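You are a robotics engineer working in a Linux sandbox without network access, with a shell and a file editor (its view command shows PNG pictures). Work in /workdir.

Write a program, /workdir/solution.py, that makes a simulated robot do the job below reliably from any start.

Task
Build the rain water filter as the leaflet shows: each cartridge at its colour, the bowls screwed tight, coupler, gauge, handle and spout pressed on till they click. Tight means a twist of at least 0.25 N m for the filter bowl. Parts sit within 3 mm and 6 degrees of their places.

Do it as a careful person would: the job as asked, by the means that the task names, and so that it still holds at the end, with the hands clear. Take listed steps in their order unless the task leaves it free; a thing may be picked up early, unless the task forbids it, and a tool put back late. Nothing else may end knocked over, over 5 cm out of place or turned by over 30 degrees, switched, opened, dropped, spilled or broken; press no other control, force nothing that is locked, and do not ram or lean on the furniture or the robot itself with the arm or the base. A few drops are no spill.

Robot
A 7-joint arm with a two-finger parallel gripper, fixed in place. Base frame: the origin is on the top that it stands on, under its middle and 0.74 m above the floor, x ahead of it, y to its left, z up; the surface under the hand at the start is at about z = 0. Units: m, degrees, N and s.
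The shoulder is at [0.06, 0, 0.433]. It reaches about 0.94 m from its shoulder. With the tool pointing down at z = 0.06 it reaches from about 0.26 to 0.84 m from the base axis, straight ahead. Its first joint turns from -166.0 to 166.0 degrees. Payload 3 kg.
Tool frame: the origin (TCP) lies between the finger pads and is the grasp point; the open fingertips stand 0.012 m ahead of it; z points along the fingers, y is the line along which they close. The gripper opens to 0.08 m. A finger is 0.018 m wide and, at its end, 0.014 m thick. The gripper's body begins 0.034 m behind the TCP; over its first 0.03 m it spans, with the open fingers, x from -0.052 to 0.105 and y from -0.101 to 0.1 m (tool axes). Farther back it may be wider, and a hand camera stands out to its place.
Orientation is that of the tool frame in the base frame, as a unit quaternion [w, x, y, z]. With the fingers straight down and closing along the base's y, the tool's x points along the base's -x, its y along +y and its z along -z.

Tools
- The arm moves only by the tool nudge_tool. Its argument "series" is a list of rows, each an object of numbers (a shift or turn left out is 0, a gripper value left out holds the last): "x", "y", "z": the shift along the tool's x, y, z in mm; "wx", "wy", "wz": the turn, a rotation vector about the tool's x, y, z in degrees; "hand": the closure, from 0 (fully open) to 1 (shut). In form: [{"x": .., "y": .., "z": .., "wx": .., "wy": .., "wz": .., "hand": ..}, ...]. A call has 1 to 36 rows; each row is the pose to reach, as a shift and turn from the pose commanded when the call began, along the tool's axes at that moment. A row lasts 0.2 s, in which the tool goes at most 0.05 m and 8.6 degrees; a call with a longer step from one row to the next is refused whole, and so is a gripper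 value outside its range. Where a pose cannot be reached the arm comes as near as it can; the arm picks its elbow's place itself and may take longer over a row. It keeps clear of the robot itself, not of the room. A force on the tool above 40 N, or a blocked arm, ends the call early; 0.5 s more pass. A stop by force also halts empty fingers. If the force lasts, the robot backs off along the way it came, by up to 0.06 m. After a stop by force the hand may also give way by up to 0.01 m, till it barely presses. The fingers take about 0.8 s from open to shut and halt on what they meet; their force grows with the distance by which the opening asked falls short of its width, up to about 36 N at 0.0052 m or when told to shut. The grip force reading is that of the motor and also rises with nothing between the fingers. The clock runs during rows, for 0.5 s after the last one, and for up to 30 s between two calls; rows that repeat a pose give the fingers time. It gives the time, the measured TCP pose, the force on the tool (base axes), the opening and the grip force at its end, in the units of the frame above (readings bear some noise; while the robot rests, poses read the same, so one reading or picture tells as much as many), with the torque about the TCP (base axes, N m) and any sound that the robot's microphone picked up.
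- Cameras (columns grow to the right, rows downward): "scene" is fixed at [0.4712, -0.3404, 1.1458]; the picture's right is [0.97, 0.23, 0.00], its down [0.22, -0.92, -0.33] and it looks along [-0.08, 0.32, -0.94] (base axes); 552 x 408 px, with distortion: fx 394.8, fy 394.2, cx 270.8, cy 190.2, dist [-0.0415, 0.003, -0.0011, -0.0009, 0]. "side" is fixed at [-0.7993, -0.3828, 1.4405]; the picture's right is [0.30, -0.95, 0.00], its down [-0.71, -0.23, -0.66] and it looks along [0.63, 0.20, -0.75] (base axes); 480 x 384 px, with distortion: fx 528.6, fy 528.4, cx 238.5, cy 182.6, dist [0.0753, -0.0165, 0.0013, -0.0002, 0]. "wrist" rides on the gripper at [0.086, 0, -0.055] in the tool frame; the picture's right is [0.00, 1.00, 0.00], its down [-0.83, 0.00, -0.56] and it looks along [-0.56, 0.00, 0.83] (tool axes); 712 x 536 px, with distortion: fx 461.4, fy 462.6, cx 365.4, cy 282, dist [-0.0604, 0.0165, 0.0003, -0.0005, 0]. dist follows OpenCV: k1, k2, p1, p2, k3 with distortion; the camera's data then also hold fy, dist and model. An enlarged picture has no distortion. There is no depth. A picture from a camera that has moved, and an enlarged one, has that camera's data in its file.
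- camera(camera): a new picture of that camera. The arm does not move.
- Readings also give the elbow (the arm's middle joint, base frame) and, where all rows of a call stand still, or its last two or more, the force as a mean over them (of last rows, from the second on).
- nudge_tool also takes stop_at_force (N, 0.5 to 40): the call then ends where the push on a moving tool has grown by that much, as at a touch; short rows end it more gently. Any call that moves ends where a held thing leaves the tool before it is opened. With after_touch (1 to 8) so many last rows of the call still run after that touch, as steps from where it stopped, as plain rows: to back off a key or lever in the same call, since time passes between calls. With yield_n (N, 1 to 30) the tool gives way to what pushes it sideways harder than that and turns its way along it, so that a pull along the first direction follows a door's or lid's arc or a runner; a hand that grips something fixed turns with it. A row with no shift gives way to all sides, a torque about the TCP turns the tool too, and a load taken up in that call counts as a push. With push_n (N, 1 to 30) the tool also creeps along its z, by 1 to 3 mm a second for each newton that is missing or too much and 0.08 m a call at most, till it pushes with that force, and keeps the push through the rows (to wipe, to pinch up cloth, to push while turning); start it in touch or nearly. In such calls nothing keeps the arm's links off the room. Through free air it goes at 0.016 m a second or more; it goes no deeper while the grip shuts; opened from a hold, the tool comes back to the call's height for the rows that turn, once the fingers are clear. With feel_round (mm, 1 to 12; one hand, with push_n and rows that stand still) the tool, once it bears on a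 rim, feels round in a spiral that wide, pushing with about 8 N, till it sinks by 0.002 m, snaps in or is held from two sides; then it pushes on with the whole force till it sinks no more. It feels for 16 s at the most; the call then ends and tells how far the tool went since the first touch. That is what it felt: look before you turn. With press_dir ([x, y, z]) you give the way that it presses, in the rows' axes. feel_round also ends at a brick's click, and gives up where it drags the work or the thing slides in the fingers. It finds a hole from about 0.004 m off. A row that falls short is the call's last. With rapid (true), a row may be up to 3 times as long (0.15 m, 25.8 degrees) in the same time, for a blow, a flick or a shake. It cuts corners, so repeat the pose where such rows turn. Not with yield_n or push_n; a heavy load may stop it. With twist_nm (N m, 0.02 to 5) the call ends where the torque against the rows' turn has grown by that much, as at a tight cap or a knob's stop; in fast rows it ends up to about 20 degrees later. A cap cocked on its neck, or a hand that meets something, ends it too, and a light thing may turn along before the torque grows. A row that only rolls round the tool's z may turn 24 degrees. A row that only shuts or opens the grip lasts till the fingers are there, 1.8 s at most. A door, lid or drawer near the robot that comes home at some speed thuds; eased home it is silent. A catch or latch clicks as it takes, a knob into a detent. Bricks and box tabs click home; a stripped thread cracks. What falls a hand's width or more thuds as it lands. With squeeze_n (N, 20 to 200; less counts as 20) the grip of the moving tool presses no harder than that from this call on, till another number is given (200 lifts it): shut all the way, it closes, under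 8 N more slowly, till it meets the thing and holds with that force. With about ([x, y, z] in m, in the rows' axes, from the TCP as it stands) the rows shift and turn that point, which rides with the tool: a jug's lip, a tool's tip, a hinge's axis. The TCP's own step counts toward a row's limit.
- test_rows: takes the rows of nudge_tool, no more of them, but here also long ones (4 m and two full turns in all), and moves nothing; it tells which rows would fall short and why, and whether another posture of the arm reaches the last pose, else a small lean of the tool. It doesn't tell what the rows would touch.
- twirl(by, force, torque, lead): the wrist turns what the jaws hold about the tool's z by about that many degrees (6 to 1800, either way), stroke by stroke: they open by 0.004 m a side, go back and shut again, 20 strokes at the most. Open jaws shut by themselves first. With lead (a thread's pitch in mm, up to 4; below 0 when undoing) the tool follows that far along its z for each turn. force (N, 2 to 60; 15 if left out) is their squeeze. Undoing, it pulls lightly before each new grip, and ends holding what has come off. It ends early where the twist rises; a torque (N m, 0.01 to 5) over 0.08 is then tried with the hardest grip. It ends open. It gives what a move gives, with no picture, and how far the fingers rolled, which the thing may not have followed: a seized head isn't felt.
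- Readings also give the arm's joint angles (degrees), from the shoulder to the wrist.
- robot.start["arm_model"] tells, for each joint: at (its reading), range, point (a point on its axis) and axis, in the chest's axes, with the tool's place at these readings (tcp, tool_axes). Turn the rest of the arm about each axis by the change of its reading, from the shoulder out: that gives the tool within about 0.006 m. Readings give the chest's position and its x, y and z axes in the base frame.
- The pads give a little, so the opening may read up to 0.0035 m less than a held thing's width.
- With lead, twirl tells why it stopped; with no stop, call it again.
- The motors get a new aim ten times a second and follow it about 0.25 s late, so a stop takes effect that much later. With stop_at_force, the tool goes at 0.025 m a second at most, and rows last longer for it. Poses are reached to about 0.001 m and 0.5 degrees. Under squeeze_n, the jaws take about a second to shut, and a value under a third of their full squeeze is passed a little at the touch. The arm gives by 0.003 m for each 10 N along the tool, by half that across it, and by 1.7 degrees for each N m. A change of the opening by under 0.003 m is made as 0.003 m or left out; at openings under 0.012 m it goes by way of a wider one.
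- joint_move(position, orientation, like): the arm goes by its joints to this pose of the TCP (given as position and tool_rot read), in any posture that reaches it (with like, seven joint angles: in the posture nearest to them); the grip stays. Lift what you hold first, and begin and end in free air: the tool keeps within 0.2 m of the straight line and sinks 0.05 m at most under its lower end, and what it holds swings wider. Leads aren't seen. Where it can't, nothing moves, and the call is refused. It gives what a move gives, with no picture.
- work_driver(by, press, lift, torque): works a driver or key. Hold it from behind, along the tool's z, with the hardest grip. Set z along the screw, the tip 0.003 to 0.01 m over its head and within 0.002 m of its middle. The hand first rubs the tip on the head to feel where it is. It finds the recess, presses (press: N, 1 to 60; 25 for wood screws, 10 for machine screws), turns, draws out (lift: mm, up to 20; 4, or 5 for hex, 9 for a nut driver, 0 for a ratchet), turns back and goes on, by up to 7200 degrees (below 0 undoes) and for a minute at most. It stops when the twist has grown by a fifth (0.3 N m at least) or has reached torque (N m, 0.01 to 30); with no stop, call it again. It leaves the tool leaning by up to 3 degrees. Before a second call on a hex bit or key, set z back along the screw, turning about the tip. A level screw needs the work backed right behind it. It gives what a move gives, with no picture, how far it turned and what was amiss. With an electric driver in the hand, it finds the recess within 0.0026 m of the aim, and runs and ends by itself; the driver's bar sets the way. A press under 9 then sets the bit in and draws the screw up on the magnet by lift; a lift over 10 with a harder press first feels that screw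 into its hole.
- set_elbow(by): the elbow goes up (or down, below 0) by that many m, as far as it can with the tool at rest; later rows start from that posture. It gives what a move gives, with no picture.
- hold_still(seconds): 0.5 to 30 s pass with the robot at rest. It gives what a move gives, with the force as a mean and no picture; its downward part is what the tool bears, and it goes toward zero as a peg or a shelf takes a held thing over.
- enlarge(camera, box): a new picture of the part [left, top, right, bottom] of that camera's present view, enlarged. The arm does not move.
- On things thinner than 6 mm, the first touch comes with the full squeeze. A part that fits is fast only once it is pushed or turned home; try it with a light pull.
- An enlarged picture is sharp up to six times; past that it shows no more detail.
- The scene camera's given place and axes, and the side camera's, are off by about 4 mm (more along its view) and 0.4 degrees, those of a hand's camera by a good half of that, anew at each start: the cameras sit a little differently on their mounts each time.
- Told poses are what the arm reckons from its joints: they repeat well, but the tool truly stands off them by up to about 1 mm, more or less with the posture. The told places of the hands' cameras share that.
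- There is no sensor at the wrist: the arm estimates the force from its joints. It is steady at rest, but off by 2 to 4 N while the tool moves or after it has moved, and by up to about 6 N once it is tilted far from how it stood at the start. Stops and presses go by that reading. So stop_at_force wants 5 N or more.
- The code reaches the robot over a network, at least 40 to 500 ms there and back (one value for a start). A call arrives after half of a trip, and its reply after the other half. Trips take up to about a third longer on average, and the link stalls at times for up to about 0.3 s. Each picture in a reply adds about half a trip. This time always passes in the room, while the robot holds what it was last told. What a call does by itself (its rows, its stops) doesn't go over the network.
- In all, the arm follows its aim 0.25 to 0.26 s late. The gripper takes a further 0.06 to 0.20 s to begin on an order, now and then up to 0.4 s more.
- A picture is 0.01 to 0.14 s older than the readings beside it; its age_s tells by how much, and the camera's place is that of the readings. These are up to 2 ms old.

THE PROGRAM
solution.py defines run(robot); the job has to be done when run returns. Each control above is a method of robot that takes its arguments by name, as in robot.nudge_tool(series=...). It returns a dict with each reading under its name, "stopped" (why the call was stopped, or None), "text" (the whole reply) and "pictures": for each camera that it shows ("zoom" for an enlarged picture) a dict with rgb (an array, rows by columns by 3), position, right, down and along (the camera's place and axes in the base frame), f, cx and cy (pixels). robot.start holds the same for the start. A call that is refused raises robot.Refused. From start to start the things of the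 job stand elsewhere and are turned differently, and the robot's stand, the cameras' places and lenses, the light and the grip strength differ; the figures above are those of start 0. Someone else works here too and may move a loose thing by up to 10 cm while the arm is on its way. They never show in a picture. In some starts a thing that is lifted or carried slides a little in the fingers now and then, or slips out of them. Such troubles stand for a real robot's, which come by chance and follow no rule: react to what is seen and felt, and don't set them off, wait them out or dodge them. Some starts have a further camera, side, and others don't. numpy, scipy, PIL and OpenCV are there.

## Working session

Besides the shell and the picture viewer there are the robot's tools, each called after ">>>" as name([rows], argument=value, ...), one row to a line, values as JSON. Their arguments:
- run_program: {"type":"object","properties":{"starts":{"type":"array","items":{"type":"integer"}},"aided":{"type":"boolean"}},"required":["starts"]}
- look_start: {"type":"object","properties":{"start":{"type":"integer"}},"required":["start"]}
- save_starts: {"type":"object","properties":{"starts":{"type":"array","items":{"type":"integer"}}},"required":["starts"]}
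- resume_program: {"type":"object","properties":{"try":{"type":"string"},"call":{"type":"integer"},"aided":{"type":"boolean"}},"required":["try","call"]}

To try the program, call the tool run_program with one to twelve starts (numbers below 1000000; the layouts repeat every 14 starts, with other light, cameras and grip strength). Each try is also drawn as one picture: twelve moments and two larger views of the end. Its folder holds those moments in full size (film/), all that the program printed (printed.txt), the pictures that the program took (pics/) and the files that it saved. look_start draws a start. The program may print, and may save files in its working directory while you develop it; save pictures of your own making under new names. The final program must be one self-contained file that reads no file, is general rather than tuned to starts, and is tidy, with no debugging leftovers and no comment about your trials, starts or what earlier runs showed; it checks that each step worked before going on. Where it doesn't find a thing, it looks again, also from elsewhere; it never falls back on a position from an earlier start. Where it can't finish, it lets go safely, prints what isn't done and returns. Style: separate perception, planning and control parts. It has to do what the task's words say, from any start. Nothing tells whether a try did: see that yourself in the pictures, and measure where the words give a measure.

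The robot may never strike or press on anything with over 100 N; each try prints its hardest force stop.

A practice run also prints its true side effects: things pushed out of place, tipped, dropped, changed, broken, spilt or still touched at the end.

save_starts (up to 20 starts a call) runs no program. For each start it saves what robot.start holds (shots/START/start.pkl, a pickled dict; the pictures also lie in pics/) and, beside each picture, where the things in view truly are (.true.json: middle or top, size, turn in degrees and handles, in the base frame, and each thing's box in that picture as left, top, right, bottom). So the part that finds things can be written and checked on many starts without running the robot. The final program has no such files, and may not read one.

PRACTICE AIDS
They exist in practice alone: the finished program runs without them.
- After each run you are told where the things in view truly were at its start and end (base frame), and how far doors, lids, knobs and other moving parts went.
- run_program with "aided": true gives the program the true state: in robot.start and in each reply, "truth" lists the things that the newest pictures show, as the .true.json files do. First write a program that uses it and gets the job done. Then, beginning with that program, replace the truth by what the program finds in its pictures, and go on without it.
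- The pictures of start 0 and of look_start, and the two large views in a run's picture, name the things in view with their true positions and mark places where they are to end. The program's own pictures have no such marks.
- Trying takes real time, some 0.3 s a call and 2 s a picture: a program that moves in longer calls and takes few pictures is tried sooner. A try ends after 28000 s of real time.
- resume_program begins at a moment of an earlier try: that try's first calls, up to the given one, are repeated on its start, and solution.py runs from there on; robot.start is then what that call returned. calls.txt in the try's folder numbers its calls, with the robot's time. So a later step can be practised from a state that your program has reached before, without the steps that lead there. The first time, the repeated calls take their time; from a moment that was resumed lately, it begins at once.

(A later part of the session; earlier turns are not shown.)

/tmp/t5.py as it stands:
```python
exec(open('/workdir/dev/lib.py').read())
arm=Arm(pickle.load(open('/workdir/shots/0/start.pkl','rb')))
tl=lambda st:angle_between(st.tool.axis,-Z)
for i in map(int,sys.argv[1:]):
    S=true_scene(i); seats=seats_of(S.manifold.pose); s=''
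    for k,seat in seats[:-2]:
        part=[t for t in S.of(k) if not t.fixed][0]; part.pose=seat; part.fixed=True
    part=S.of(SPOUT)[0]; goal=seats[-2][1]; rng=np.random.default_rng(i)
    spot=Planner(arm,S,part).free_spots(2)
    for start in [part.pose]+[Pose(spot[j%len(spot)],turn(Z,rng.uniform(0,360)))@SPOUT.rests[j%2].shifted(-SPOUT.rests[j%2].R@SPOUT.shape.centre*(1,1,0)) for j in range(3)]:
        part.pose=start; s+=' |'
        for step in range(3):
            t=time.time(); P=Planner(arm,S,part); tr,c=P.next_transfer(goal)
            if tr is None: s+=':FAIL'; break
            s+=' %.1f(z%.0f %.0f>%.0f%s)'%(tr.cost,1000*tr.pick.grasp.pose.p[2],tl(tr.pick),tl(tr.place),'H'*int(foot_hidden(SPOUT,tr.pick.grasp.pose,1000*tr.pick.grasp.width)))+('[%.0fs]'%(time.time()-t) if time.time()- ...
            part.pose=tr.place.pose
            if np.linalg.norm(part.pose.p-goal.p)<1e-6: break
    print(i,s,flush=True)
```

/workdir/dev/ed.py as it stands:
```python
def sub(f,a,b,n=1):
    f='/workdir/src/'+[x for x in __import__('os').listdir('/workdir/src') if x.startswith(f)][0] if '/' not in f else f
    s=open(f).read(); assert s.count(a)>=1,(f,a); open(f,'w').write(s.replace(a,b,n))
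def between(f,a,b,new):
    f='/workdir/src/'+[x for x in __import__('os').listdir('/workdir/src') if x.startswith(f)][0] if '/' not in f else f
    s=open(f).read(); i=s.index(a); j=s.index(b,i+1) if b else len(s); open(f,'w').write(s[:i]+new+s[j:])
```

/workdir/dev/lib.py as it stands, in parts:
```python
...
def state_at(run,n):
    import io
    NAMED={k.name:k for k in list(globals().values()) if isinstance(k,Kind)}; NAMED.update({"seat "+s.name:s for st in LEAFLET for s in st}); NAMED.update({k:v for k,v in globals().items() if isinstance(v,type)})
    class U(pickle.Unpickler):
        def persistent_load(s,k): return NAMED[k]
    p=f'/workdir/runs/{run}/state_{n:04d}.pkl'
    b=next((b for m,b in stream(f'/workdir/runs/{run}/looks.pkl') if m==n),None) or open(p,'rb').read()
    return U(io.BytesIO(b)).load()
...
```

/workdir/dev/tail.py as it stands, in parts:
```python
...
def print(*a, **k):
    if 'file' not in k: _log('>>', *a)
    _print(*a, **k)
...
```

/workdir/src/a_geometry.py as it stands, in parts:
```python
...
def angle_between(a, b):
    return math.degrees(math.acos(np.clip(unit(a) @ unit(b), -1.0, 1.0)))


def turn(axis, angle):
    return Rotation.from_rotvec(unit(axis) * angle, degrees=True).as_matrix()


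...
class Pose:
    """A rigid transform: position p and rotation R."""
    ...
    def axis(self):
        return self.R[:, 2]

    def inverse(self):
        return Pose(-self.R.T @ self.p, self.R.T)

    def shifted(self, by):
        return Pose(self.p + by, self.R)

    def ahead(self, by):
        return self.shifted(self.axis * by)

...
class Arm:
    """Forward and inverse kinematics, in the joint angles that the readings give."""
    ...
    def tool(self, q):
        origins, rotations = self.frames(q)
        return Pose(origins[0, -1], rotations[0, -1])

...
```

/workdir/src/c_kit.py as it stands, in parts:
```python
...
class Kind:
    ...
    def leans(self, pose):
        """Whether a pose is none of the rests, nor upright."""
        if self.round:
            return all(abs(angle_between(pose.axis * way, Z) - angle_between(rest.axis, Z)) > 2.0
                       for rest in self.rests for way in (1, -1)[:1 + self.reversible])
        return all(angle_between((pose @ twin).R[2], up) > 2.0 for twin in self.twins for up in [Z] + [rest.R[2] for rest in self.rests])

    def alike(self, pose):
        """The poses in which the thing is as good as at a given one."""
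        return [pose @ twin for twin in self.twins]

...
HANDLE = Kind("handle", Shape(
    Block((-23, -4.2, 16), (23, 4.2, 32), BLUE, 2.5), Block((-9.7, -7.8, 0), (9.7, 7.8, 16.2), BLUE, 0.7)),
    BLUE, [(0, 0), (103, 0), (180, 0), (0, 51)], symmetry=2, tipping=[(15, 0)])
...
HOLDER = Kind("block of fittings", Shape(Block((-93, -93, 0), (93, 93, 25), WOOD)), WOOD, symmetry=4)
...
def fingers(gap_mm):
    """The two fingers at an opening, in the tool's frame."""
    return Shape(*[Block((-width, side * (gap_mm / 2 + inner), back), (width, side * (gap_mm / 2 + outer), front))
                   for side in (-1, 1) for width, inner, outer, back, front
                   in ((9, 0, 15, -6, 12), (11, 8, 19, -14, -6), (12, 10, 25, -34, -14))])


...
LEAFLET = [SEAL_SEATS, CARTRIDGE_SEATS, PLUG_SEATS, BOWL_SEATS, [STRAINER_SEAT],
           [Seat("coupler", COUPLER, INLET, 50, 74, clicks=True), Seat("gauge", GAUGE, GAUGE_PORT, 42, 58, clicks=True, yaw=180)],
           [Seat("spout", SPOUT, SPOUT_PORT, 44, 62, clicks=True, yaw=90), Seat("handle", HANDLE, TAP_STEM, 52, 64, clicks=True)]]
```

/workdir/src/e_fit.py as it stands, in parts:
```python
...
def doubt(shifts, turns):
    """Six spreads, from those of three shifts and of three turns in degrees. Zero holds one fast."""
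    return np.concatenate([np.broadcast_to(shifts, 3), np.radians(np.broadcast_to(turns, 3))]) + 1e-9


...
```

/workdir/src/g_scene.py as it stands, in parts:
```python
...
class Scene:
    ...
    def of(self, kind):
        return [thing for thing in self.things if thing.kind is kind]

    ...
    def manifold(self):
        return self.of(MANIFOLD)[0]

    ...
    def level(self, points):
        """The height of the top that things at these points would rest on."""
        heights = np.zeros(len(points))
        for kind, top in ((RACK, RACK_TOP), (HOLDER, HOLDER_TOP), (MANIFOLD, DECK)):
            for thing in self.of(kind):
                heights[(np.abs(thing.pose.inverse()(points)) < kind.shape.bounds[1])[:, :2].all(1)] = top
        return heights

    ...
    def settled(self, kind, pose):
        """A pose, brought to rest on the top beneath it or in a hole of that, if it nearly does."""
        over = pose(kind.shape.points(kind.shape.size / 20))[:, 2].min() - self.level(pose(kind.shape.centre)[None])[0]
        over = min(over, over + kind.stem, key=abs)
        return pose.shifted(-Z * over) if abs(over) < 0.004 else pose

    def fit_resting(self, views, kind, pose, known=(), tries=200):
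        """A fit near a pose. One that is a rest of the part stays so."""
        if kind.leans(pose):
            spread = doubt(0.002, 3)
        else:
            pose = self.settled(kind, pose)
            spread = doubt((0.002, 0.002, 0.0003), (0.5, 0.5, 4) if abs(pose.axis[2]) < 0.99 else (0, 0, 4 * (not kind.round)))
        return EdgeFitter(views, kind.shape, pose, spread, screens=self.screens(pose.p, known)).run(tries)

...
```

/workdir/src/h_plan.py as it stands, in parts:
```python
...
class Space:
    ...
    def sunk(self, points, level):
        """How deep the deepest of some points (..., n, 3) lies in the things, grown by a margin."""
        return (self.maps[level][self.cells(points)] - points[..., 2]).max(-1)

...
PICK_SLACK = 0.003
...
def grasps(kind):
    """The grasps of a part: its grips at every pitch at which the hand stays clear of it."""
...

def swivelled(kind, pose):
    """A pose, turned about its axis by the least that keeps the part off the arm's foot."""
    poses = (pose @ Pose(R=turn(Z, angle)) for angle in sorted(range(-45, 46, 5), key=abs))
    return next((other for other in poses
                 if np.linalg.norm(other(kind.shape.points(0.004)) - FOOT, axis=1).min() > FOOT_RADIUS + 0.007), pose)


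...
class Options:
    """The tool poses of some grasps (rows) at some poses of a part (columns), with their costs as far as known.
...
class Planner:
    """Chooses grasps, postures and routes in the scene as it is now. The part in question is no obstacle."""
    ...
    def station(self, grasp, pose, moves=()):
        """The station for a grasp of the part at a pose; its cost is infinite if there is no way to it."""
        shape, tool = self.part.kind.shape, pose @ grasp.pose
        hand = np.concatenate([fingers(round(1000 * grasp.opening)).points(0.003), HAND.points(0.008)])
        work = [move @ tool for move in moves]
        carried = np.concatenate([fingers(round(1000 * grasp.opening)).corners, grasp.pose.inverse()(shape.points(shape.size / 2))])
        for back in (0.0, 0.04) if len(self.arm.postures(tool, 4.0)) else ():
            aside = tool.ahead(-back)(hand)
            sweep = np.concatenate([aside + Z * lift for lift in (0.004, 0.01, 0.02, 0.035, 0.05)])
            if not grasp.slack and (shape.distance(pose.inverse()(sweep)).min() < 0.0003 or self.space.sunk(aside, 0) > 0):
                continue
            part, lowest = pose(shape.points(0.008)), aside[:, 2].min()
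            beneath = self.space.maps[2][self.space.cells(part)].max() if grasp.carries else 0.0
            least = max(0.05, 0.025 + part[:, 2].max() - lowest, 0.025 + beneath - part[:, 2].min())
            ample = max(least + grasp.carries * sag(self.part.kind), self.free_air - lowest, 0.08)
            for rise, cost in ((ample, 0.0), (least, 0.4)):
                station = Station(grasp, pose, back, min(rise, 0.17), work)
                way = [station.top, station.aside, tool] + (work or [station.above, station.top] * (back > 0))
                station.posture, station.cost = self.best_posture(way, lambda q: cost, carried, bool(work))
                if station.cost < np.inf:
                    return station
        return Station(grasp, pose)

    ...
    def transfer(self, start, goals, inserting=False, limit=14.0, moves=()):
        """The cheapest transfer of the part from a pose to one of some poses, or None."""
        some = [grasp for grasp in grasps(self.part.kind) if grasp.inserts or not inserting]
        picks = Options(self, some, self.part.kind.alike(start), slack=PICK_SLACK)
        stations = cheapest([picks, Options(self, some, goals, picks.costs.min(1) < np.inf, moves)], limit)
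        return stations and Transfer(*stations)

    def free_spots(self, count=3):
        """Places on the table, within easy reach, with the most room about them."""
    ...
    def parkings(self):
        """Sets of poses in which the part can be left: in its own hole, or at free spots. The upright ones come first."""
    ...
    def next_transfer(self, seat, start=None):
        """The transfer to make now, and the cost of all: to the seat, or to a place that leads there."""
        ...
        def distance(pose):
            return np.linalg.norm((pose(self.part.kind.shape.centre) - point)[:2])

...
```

```bash
cd /workdir && cat > /tmp/e1.py <<'EOF'
exec(open('dev/ed.py').read())
sub('g','''        """A fit near a pose. One that is a rest of the part stays so."""
        if kind.leans(pose):
            spread = doubt(0.002, 3)
        else:
''','''        """A fit near a pose. One that is a rest of the part stays so, and one that is askew in a hole keeps its depth."""
        if kind.leans(pose) and kind.stem and pose.axis[2] > 0.99:
            pose, spread = self.settled(kind, pose), doubt((0.002, 0.002, 0.0003), 3)
        elif kind.leans(pose):
            spread = doubt(0.002, 3)
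        else:
''')
sub('h','''            aside = tool.ahead(-back)(hand)
            sweep = np.concatenate([aside + Z * lift for lift in (0.004, 0.01, 0.02, 0.035, 0.05)])
            if not grasp.slack and (shape.distance(pose.inverse()(sweep)).min() < 0.0003 or self.space.sunk(aside, 0) > 0):
                continue
            part, lowest = pose(shape.points(0.008)), aside[:, 2].min()
''','''            aside, part = tool.ahead(-back)(hand), pose(shape.points(0.008))
            lowest = aside[:, 2].min()
            if not grasp.slack and (self.space.sunk(aside, 0) > 0 or catches(aside, shape, pose)):
                continue
''')
sub('h','''def swivelled(kind, pose):''','''def catches(points, shape, pose):
    """Whether any of some points would meet a body on their way straight up."""
    corners = pose(shape.corners)
    low, high = corners.min(0) - 0.001, corners.max(0) + 0.001
    points = points[(points[:, :2] > low[:2]).all(1) & (points < high).all(1)]
    lifts = np.arange(0.004, high[2] - points[:, 2].min(initial=high[2]), 0.004)
    return any(shape.distance(pose.inverse()(points + Z * lift)).min() < 0.0003 for lift in lifts)


def swivelled(kind, pose):''')
EOF
python /tmp/e1.py; ls runs/041_start97/state_* | tail -22 | tr '\n' ' '; sed -n '/def station/,/def reach/p' src/h_plan.py | head -24
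```

```text
runs/041_start97/state_0399.pkl runs/041_start97/state_0537.pkl runs/041_start97/state_0676.pkl runs/041_start97/state_0762.pkl runs/041_start97/state_0794.pkl runs/041_start97/state_0824.pkl runs/041_start97/state_0873.pkl runs/041_start97/state_0898.pkl runs/041_start97/state_0907.pkl runs/041_start97/state_0929.pkl runs/041_start97/state_0933.pkl runs/041_start97/state_1021.pkl runs/041_start97/state_1232.pkl runs/041_start97/state_1238.pkl runs/041_start97/state_1240.pkl runs/041_start97/state_1244.pkl runs/041_start97/state_1248.pkl runs/041_start97/state_1253.pkl runs/041_start97/state_1255.pkl runs/041_start97/state_1259.pkl runs/041_start97/state_1263.pkl runs/041_start97/state_1268.pkl     def station(self, grasp, pose, moves=()):
        """The station for a grasp of the part at a pose; its cost is infinite if there is no way to it."""
        shape, tool = self.part.kind.shape, pose @ grasp.pose
        hand = np.concatenate([fingers(round(1000 * grasp.opening)).points(0.003), HAND.points(0.008)])
        work = [move @ tool for move in moves]
        carried = np.concatenate([fingers(round(1000 * grasp.opening)).corners, grasp.pose.inverse()(shape.points(shape.size / 2))])
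        for back in (0.0, 0.04) if len(self.arm.postures(tool, 4.0)) else ():
            aside, part = tool.ahead(-back)(hand), pose(shape.points(0.008))
            lowest = aside[:, 2].min()
            if not grasp.slack and (self.space.sunk(aside, 0) > 0 or catches(aside, shape, pose)):
                continue
            beneath = self.space.maps[2][self.space.cells(part)].max() if grasp.carries else 0.0
            least = max(0.05, 0.025 + part[:, 2].max() - lowest, 0.025 + beneath - part[:, 2].min())
            ample = max(least + grasp.carries * sag(self.part.kind), self.free_air - lowest, 0.08)
            for rise, cost in ((ample, 0.0), (least, 0.4)):
                station = Station(grasp, pose, back, min(rise, 0.17), work)
                way = [station.top, station.aside, tool] + (work or [station.above, station.top] * (back > 0))
                station.posture, station.cost = self.best_posture(way, lambda q: cost, carried, bool(work))
                if station.cost < np.inf:
                    return station
        return Station(grasp, pose)

    def reach(self, some_grasps, poses, moves=()):
```

```bash
cd /workdir && sed -i 's/pose.inverse()(points + Z \* lift)).min() < 0.0003 for lift in lifts/pose.inverse()(points + Z * lift)).min() < 0.0015 for lift in lifts/; s/low, high = corners.min(0) - 0.001, corners.max(0) + 0.001/low, high = corners.min(0) - 0.002, corners.max(0) + 0.002/' src/h_plan.py && cat > /tmp/d.py <<'EOF'
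exec(open('dev/lib.py').read())
st=state_at('041_start97',1232); S=st['scene'] if isinstance(st,dict) else st.scene
arm=Arm(pickle.load(open('/workdir/shots/0/start.pkl','rb')))
h=S.of(HANDLE)[0]; print(h.pose.p,h.pose.R[2],HANDLE.leans(h.pose),[np.round(r.R[2],2) for r in HANDLE.rests], S.of(HOLDER)[0].pose.p)
seat=S.manifold.pose@LEAFLET[-1][1].pose
tl=lambda st:angle_between(st.tool.axis,-Z)
for name,pose in (('end',h.pose),):
  for xy in ((0.163,-0.278),(0.176,-0.248),(0.226,-0.243),(0.206,-0.178),(0.45,-0.3)):
    for yaw in (0,90):
        p=Pose(R=turn(Z,yaw))@HANDLE.rests[1]; c=p(HANDLE.shape.centre); p=p.shifted(np.array([*xy,0])-c*(1,1,0)); p=p.shifted(Z*S.level(p.p[None])[0]); h.pose=p
        P=Planner(arm,S,h); t=time.time()
        O=Options(P,grasps(HANDLE),HANDLE.alike(p),slack=PICK_SLACK)
        ok=np.flatnonzero(np.isfinite(O.costs).any(1))
        tr,c=P.next_transfer(seat)
        print(xy,yaw,'picks',len(ok),sorted({(round(1000*grasps(HANDLE)[i].width),round(grasps(HANDLE)[i].pitch)) for i in ok})[:14],tr and (round(c,1),round(tl(tr.pick)),round(tl(tr.place)),tr.place.pose.axis.round(1)),'%.0fs'%(time.time()-t),flush=True)
EOF
python /tmp/d.py
```

```text
[ 0.2233 -0.1891  0.0296] [ 0.0004  0.9742 -0.2255] False [array([0., 0., 1.]), array([ 0.  ,  0.97, -0.22]), array([ 0.,  0., -1.]), array([-0.78,  0.  ,  0.63])] [ 0.1986 -0.2336 -0.    ]
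(0.163, -0.278) 0 picks 29 [(19, 60), (19, 75), (19, 90), (19, 105), (19, 120), (19, 135), (19, 150), (46, 90), (46, 105), (46, 120)] None 3s
(0.163, -0.278) 90 picks 31 [(19, 60), (19, 75), (19, 90), (19, 105), (19, 120), (19, 135), (19, 150), (46, 90), (46, 105), (46, 120)] None 0s
(0.176, -0.248) 0 picks 29 [(19, 60), (19, 75), (19, 90), (19, 105), (19, 120), (19, 135), (46, 90), (46, 105), (46, 120)] None 1s
(0.176, -0.248) 90 picks 31 [(19, 60), (19, 75), (19, 90), (19, 105), (19, 120), (19, 135), (19, 150), (46, 90), (46, 105), (46, 120)] None 1s
(0.226, -0.243) 0 picks 29 [(19, 60), (19, 75), (19, 90), (19, 105), (19, 120), (19, 135), (46, 90), (46, 105), (46, 120)] None 1s
(0.226, -0.243) 90 picks 32 [(19, 60), (19, 75), (19, 90), (19, 105), (19, 120), (19, 135), (19, 150), (46, 90), (46, 105), (46, 120)] None 1s
(0.206, -0.178) 0 picks 17 [(19, 60), (19, 75), (19, 90), (19, 105), (46, 90), (46, 105), (46, 120)] None 1s
(0.206, -0.178) 90 picks 8 [(19, 60), (19, 75), (46, 90)] None 1s
(0.45, -0.3) 0 picks 29 [(19, 60), (19, 75), (19, 90), (19, 105), (19, 120), (19, 135), (19, 150), (46, 90), (46, 105), (46, 120)] None 1s
(0.45, -0.3) 90 picks 29 [(19, 60), (19, 75), (19, 90), (19, 105), (19, 120), (19, 135), (19, 150), (46, 90), (46, 105), (46, 120)] None 1s
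```

```bash
cd /workdir && cat > /tmp/d.py <<'EOF'
exec(open('dev/lib.py').read())
st=state_at('041_start97',1232); S=st['scene'] if isinstance(st,dict) else st.scene
arm=Arm(pickle.load(open('/workdir/shots/0/start.pkl','rb')))
h=S.of(HANDLE)[0]
seat=S.manifold.pose@LEAFLET[-1][1].pose
tl=lambda st:angle_between(st.tool.axis,-Z)
p=HANDLE.rests[1]; c=p(HANDLE.shape.centre); p=p.shifted(np.array([.45,-.3,0])-c*(1,1,0)); h.pose=p
P=Planner(arm,S,h); print('spots',np.round(P.free_spots(),2),[ (t.kind.name) for t in S.things if not t.fixed], np.round(S.table,2))
G=grasps(HANDLE)
O=Options(P,G,HANDLE.alike(p),slack=PICK_SLACK)
for i in np.flatnonzero(np.isfinite(O.costs).any(1))[::4]:
    s=P.station(G[i],HANDLE.alike(p)[O.costs[i].argmin()]); print(round(1000*G[i].width),round(G[i].pitch),G[i].inserts,'%.1f %.1f %.1f'%(G[i].cost,O.costs[i].min(),s.cost),end=' | ')
print()
for parking in P.parkings():
    for poses in parking:
        O2=Options(P,G,poses,np.isfinite(O.costs).any(1)); ok=np.flatnonzero(np.isfinite(O2.costs).any(1))
        f=P.transfer(p,poses,limit=21.5)
        print(np.round(poses[0].R[2],2),np.round(poses[0].p,2),sorted({(round(1000*G[i].width),round(G[i].pitch)) for i in ok}),f and round(f.cost,1))
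EOF
python /tmp/d.py
```

```text
spots [[ 0.46 -0.3   0.  ]
 [ 0.26 -0.46  0.  ]
 [ 0.39 -0.41  0.  ]] ['block of fittings', 'rack', 'leaflet', 'handle'] [[ 0.73 -0.61  0.  ]
 [ 0.74  0.84  0.  ]
 [-0.13  0.84  0.  ]
 [-0.14 -0.61  0.  ]]
46 120 False 0.9 0.2 0.3 | 46 105 False 0.8 0.0 0.1 | 19 105 False 1.7 0.0 0.0 | 19 90 False 1.9 0.1 0.1 | 19 60 False 2.0 0.6 0.2 | 19 90 False 1.9 0.1 0.1 | 19 120 False 1.9 0.2 0.3 | 19 150 False 1.9 1.1 0.4 | 
[0. 0. 1.] [ 0.46 -0.3   0.  ] [] None
[0. 0. 1.] [ 0.26 -0.46  0.  ] [] None
[0. 0. 1.] [ 0.39 -0.41  0.  ] [] None
[0.   0.26 0.97] [ 0.46 -0.3   0.  ] [] None
[0.   0.26 0.97] [ 0.26 -0.46  0.  ] [] None
[0.   0.26 0.97] [ 0.39 -0.41  0.  ] [] None
[-0.78  0.    0.63] [ 0.45 -0.3   0.01] [] None
[-0.78  0.    0.63] [ 0.25 -0.46  0.01] [] None
[-0.78  0.    0.63] [ 0.38 -0.41  0.01] [] None
[ 0.    0.97 -0.22] [ 0.46 -0.28  0.01] [(19, 75), (19, 90), (19, 105), (19, 120), (19, 135), (19, 150), (46, 90), (46, 105), (46, 120)] 0.9
[ 0.    0.97 -0.22] [ 0.26 -0.44  0.01] [(19, 75), (19, 90), (19, 105), (19, 120), (19, 135), (19, 150), (46, 90), (46, 105), (46, 120)] 0.9
[ 0.    0.97 -0.22] [ 0.39 -0.39  0.01] [(19, 75), (19, 90), (19, 105), (19, 120), (19, 135), (19, 150), (46, 90), (46, 105), (46, 120)] 0.9
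[ 0.  0. -1.] [ 0.46 -0.3   0.03] [(19, 120), (19, 150)] 3.6
[ 0.  0. -1.] [ 0.26 -0.46  0.03] [(19, 120), (19, 150)] 3.8
[ 0.  0. -1.] [ 0.39 -0.41  0.03] [(19, 120), (19, 150)] 3.6
```

```bash
cd /workdir && cat dev/t5.py; cat > /tmp/d.py <<'EOF'
exec(open('dev/lib.py').read())
G=grasps(HANDLE); r=HANDLE.rests[1]
print(r.p,r((0,0,.025)),r((0,0,.008)))
for g in G:
    if round(g.width*1000) in(46,19) and 40<g.pitch<95:
        t=r@g.pose; low=t(fingers(round(1000*g.opening)).points(.003))[:,2].min()
        if t.axis[2]<-.3: print(round(g.width*1000),round(g.pitch),np.round(g.pose.p*1000,1),'tilt %.0f low %.1f'%(angle_between(t.axis,-Z),1000*low),'camup' if g.pose.R[2,0]>0 else 'camdown',g.inserts)
EOF
python /tmp/d.py
```

```text
"""every rest of every kind on the open table -> chain to the seat"""
exec(open('/workdir/dev/lib.py').read())
arm=Arm(pickle.load(open('/workdir/shots/0/start.pkl','rb')))
def stage(i,kind):
    S=true_scene(i); seats=seats_of(S.manifold.pose); order=[SEAL,CARTRIDGE,PLUG,BOWL,STRAINER,COUPLER,GAUGE,SPOUT,HANDLE]
    for k,p in seats:
        if order.index(k)<order.index(kind):
            t=[t for t in S.of(k) if not t.fixed][0]; t.pose=swivelled(k,p) if k is SPOUT else p; t.fixed=True
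    for t in S.things: S.note_socket(t)
    goal=[p for k,p in seats if k is kind][-1]; goal=swivelled(kind,goal) if kind is SPOUT else goal.shifted(Z*.018) if kind is SEAL else goal
    return S,goal,[t for t in S.of(kind) if not t.fixed][0]
def chain(S,part,goal):
    s=''
    for step in range(5):
        tr,c=Planner(arm,S,part).next_transfer(goal)
        if tr is None: return s+' FAIL',False
        s+=' %.1f>%.0f'%(tr.cost,angle_between(tr.place.pose.axis,Z)); part.pose=tr.place.pose
        if np.linalg.norm(part.pose.p-goal.p)<1e-6: return s,True
        if part.kind.leans(part.pose):
            r=part.kind.rests[1 if part.kind is PLUG else 0]; part.pose=Pose(part.pose.p*(1,1,0),turn(Z,bearing(part.pose.R[:,0])))@r
    return s+' LOOP',False
if __name__=='__main__':
  for i in map(int,sys.argv[1:]):
    for kind in (GAUGE,HANDLE):
        out=[]; t0=time.time()
        for rest in kind.rests:
            S,goal,part=stage(i,kind); P=Planner(arm,S,part); poses=P.resting(rest,P.free_spots()[1]); part.pose=poses[S.random.integers(len(poses))]
            out.append('%.0f:'%angle_between(rest.axis,Z)+chain(S,part,goal)[0])
        print(i,kind.name,' | '.join(out),'%.0fs'%(time.time()-t0),flush=True)
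[0.     0.     0.0113] [ 0.     -0.0244  0.0057] [ 0.     -0.0078  0.0095]
46 45 [ 0.  0. 25.] tilt 58 low -8.3 camup True
46 45 [ 0.   2.1 27.1] tilt 58 low -6.7 camup True
46 45 [ 0.   4.2 29.2] tilt 58 low -5.1 camup True
46 45 [ 0.   7.1 28.1] tilt 58 low -2.1 camup True
46 60 [ 0.  0. 25.] tilt 43 low -9.2 camup True
46 60 [ 0.   2.6 26.5] tilt 43 low -7.1 camup True
46 60 [ 0.   5.2 28. ] tilt 43 low -4.9 camup True
46 60 [ 0.   8.7 28. ] tilt 43 low -1.5 camup True
46 75 [ 0.  0. 25.] tilt 28 low -9.2 camup True
46 75 [ 0.   2.9 25.8] tilt 28 low -6.5 camup True
46 75 [ 0.   5.8 26.6] tilt 28 low -3.9 camup True
46 75 [ 0.   9.7 27.6] tilt 28 low -0.3 camup True
46 90 [ 0.  0. 25.] tilt 13 low -8.0 camup True
46 90 [ 0.  3. 25.] tilt 13 low -5.1 camup True
46 90 [ 0.  6. 25.] tilt 13 low -2.2 camup True
46 90 [ 0. 10. 25.] tilt 13 low 1.7 camup True
19 60 [0. 0. 1.] tilt 43 low -3.8 camup False
19 60 [0.  2.6 2.5] tilt 43 low -1.7 camup False
19 60 [0.  5.2 6. ] tilt 43 low 0.1 camup False
19 60 [0.  8.7 8. ] tilt 43 low 3.0 camup False
19 75 [0. 0. 3.] tilt 28 low -4.2 camup False
19 75 [0.  2.9 6.8] tilt 28 low -2.2 camup False
19 75 [0.  5.8 6.6] tilt 28 low 0.6 camup False
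19 75 [0.  9.7 7.6] tilt 28 low 4.2 camup False
19 90 [0. 0. 6.] tilt 13 low -3.8 camup False
19 90 [0. 3. 6.] tilt 13 low -0.9 camup False
19 90 [0. 6. 6.] tilt 13 low 2.1 camup False
19 90 [ 0. 10.  6.] tilt 13 low 6.0 camup False
```

```bash
cd /workdir && wc -l src/*.py && ls runs | tail -20
```

```text
   228 src/a_geometry.py
   224 src/b_solids.py
   211 src/c_kit.py
   115 src/d_view.py
   136 src/e_fit.py
   186 src/f_find.py
   318 src/g_scene.py
   582 src/h_plan.py
   147 src/i_hand.py
   384 src/j_work.py
   358 src/k_job.py
  2889 total
038_start68
038_start69
039_start70
039_start71
039_start72
039_start76
039_start78
039_start80
040_start73
040_start74
040_start75
040_start77
040_start79
040_start81
041_start82
041_start83
041_start84
041_start85
041_start94
041_start97
```

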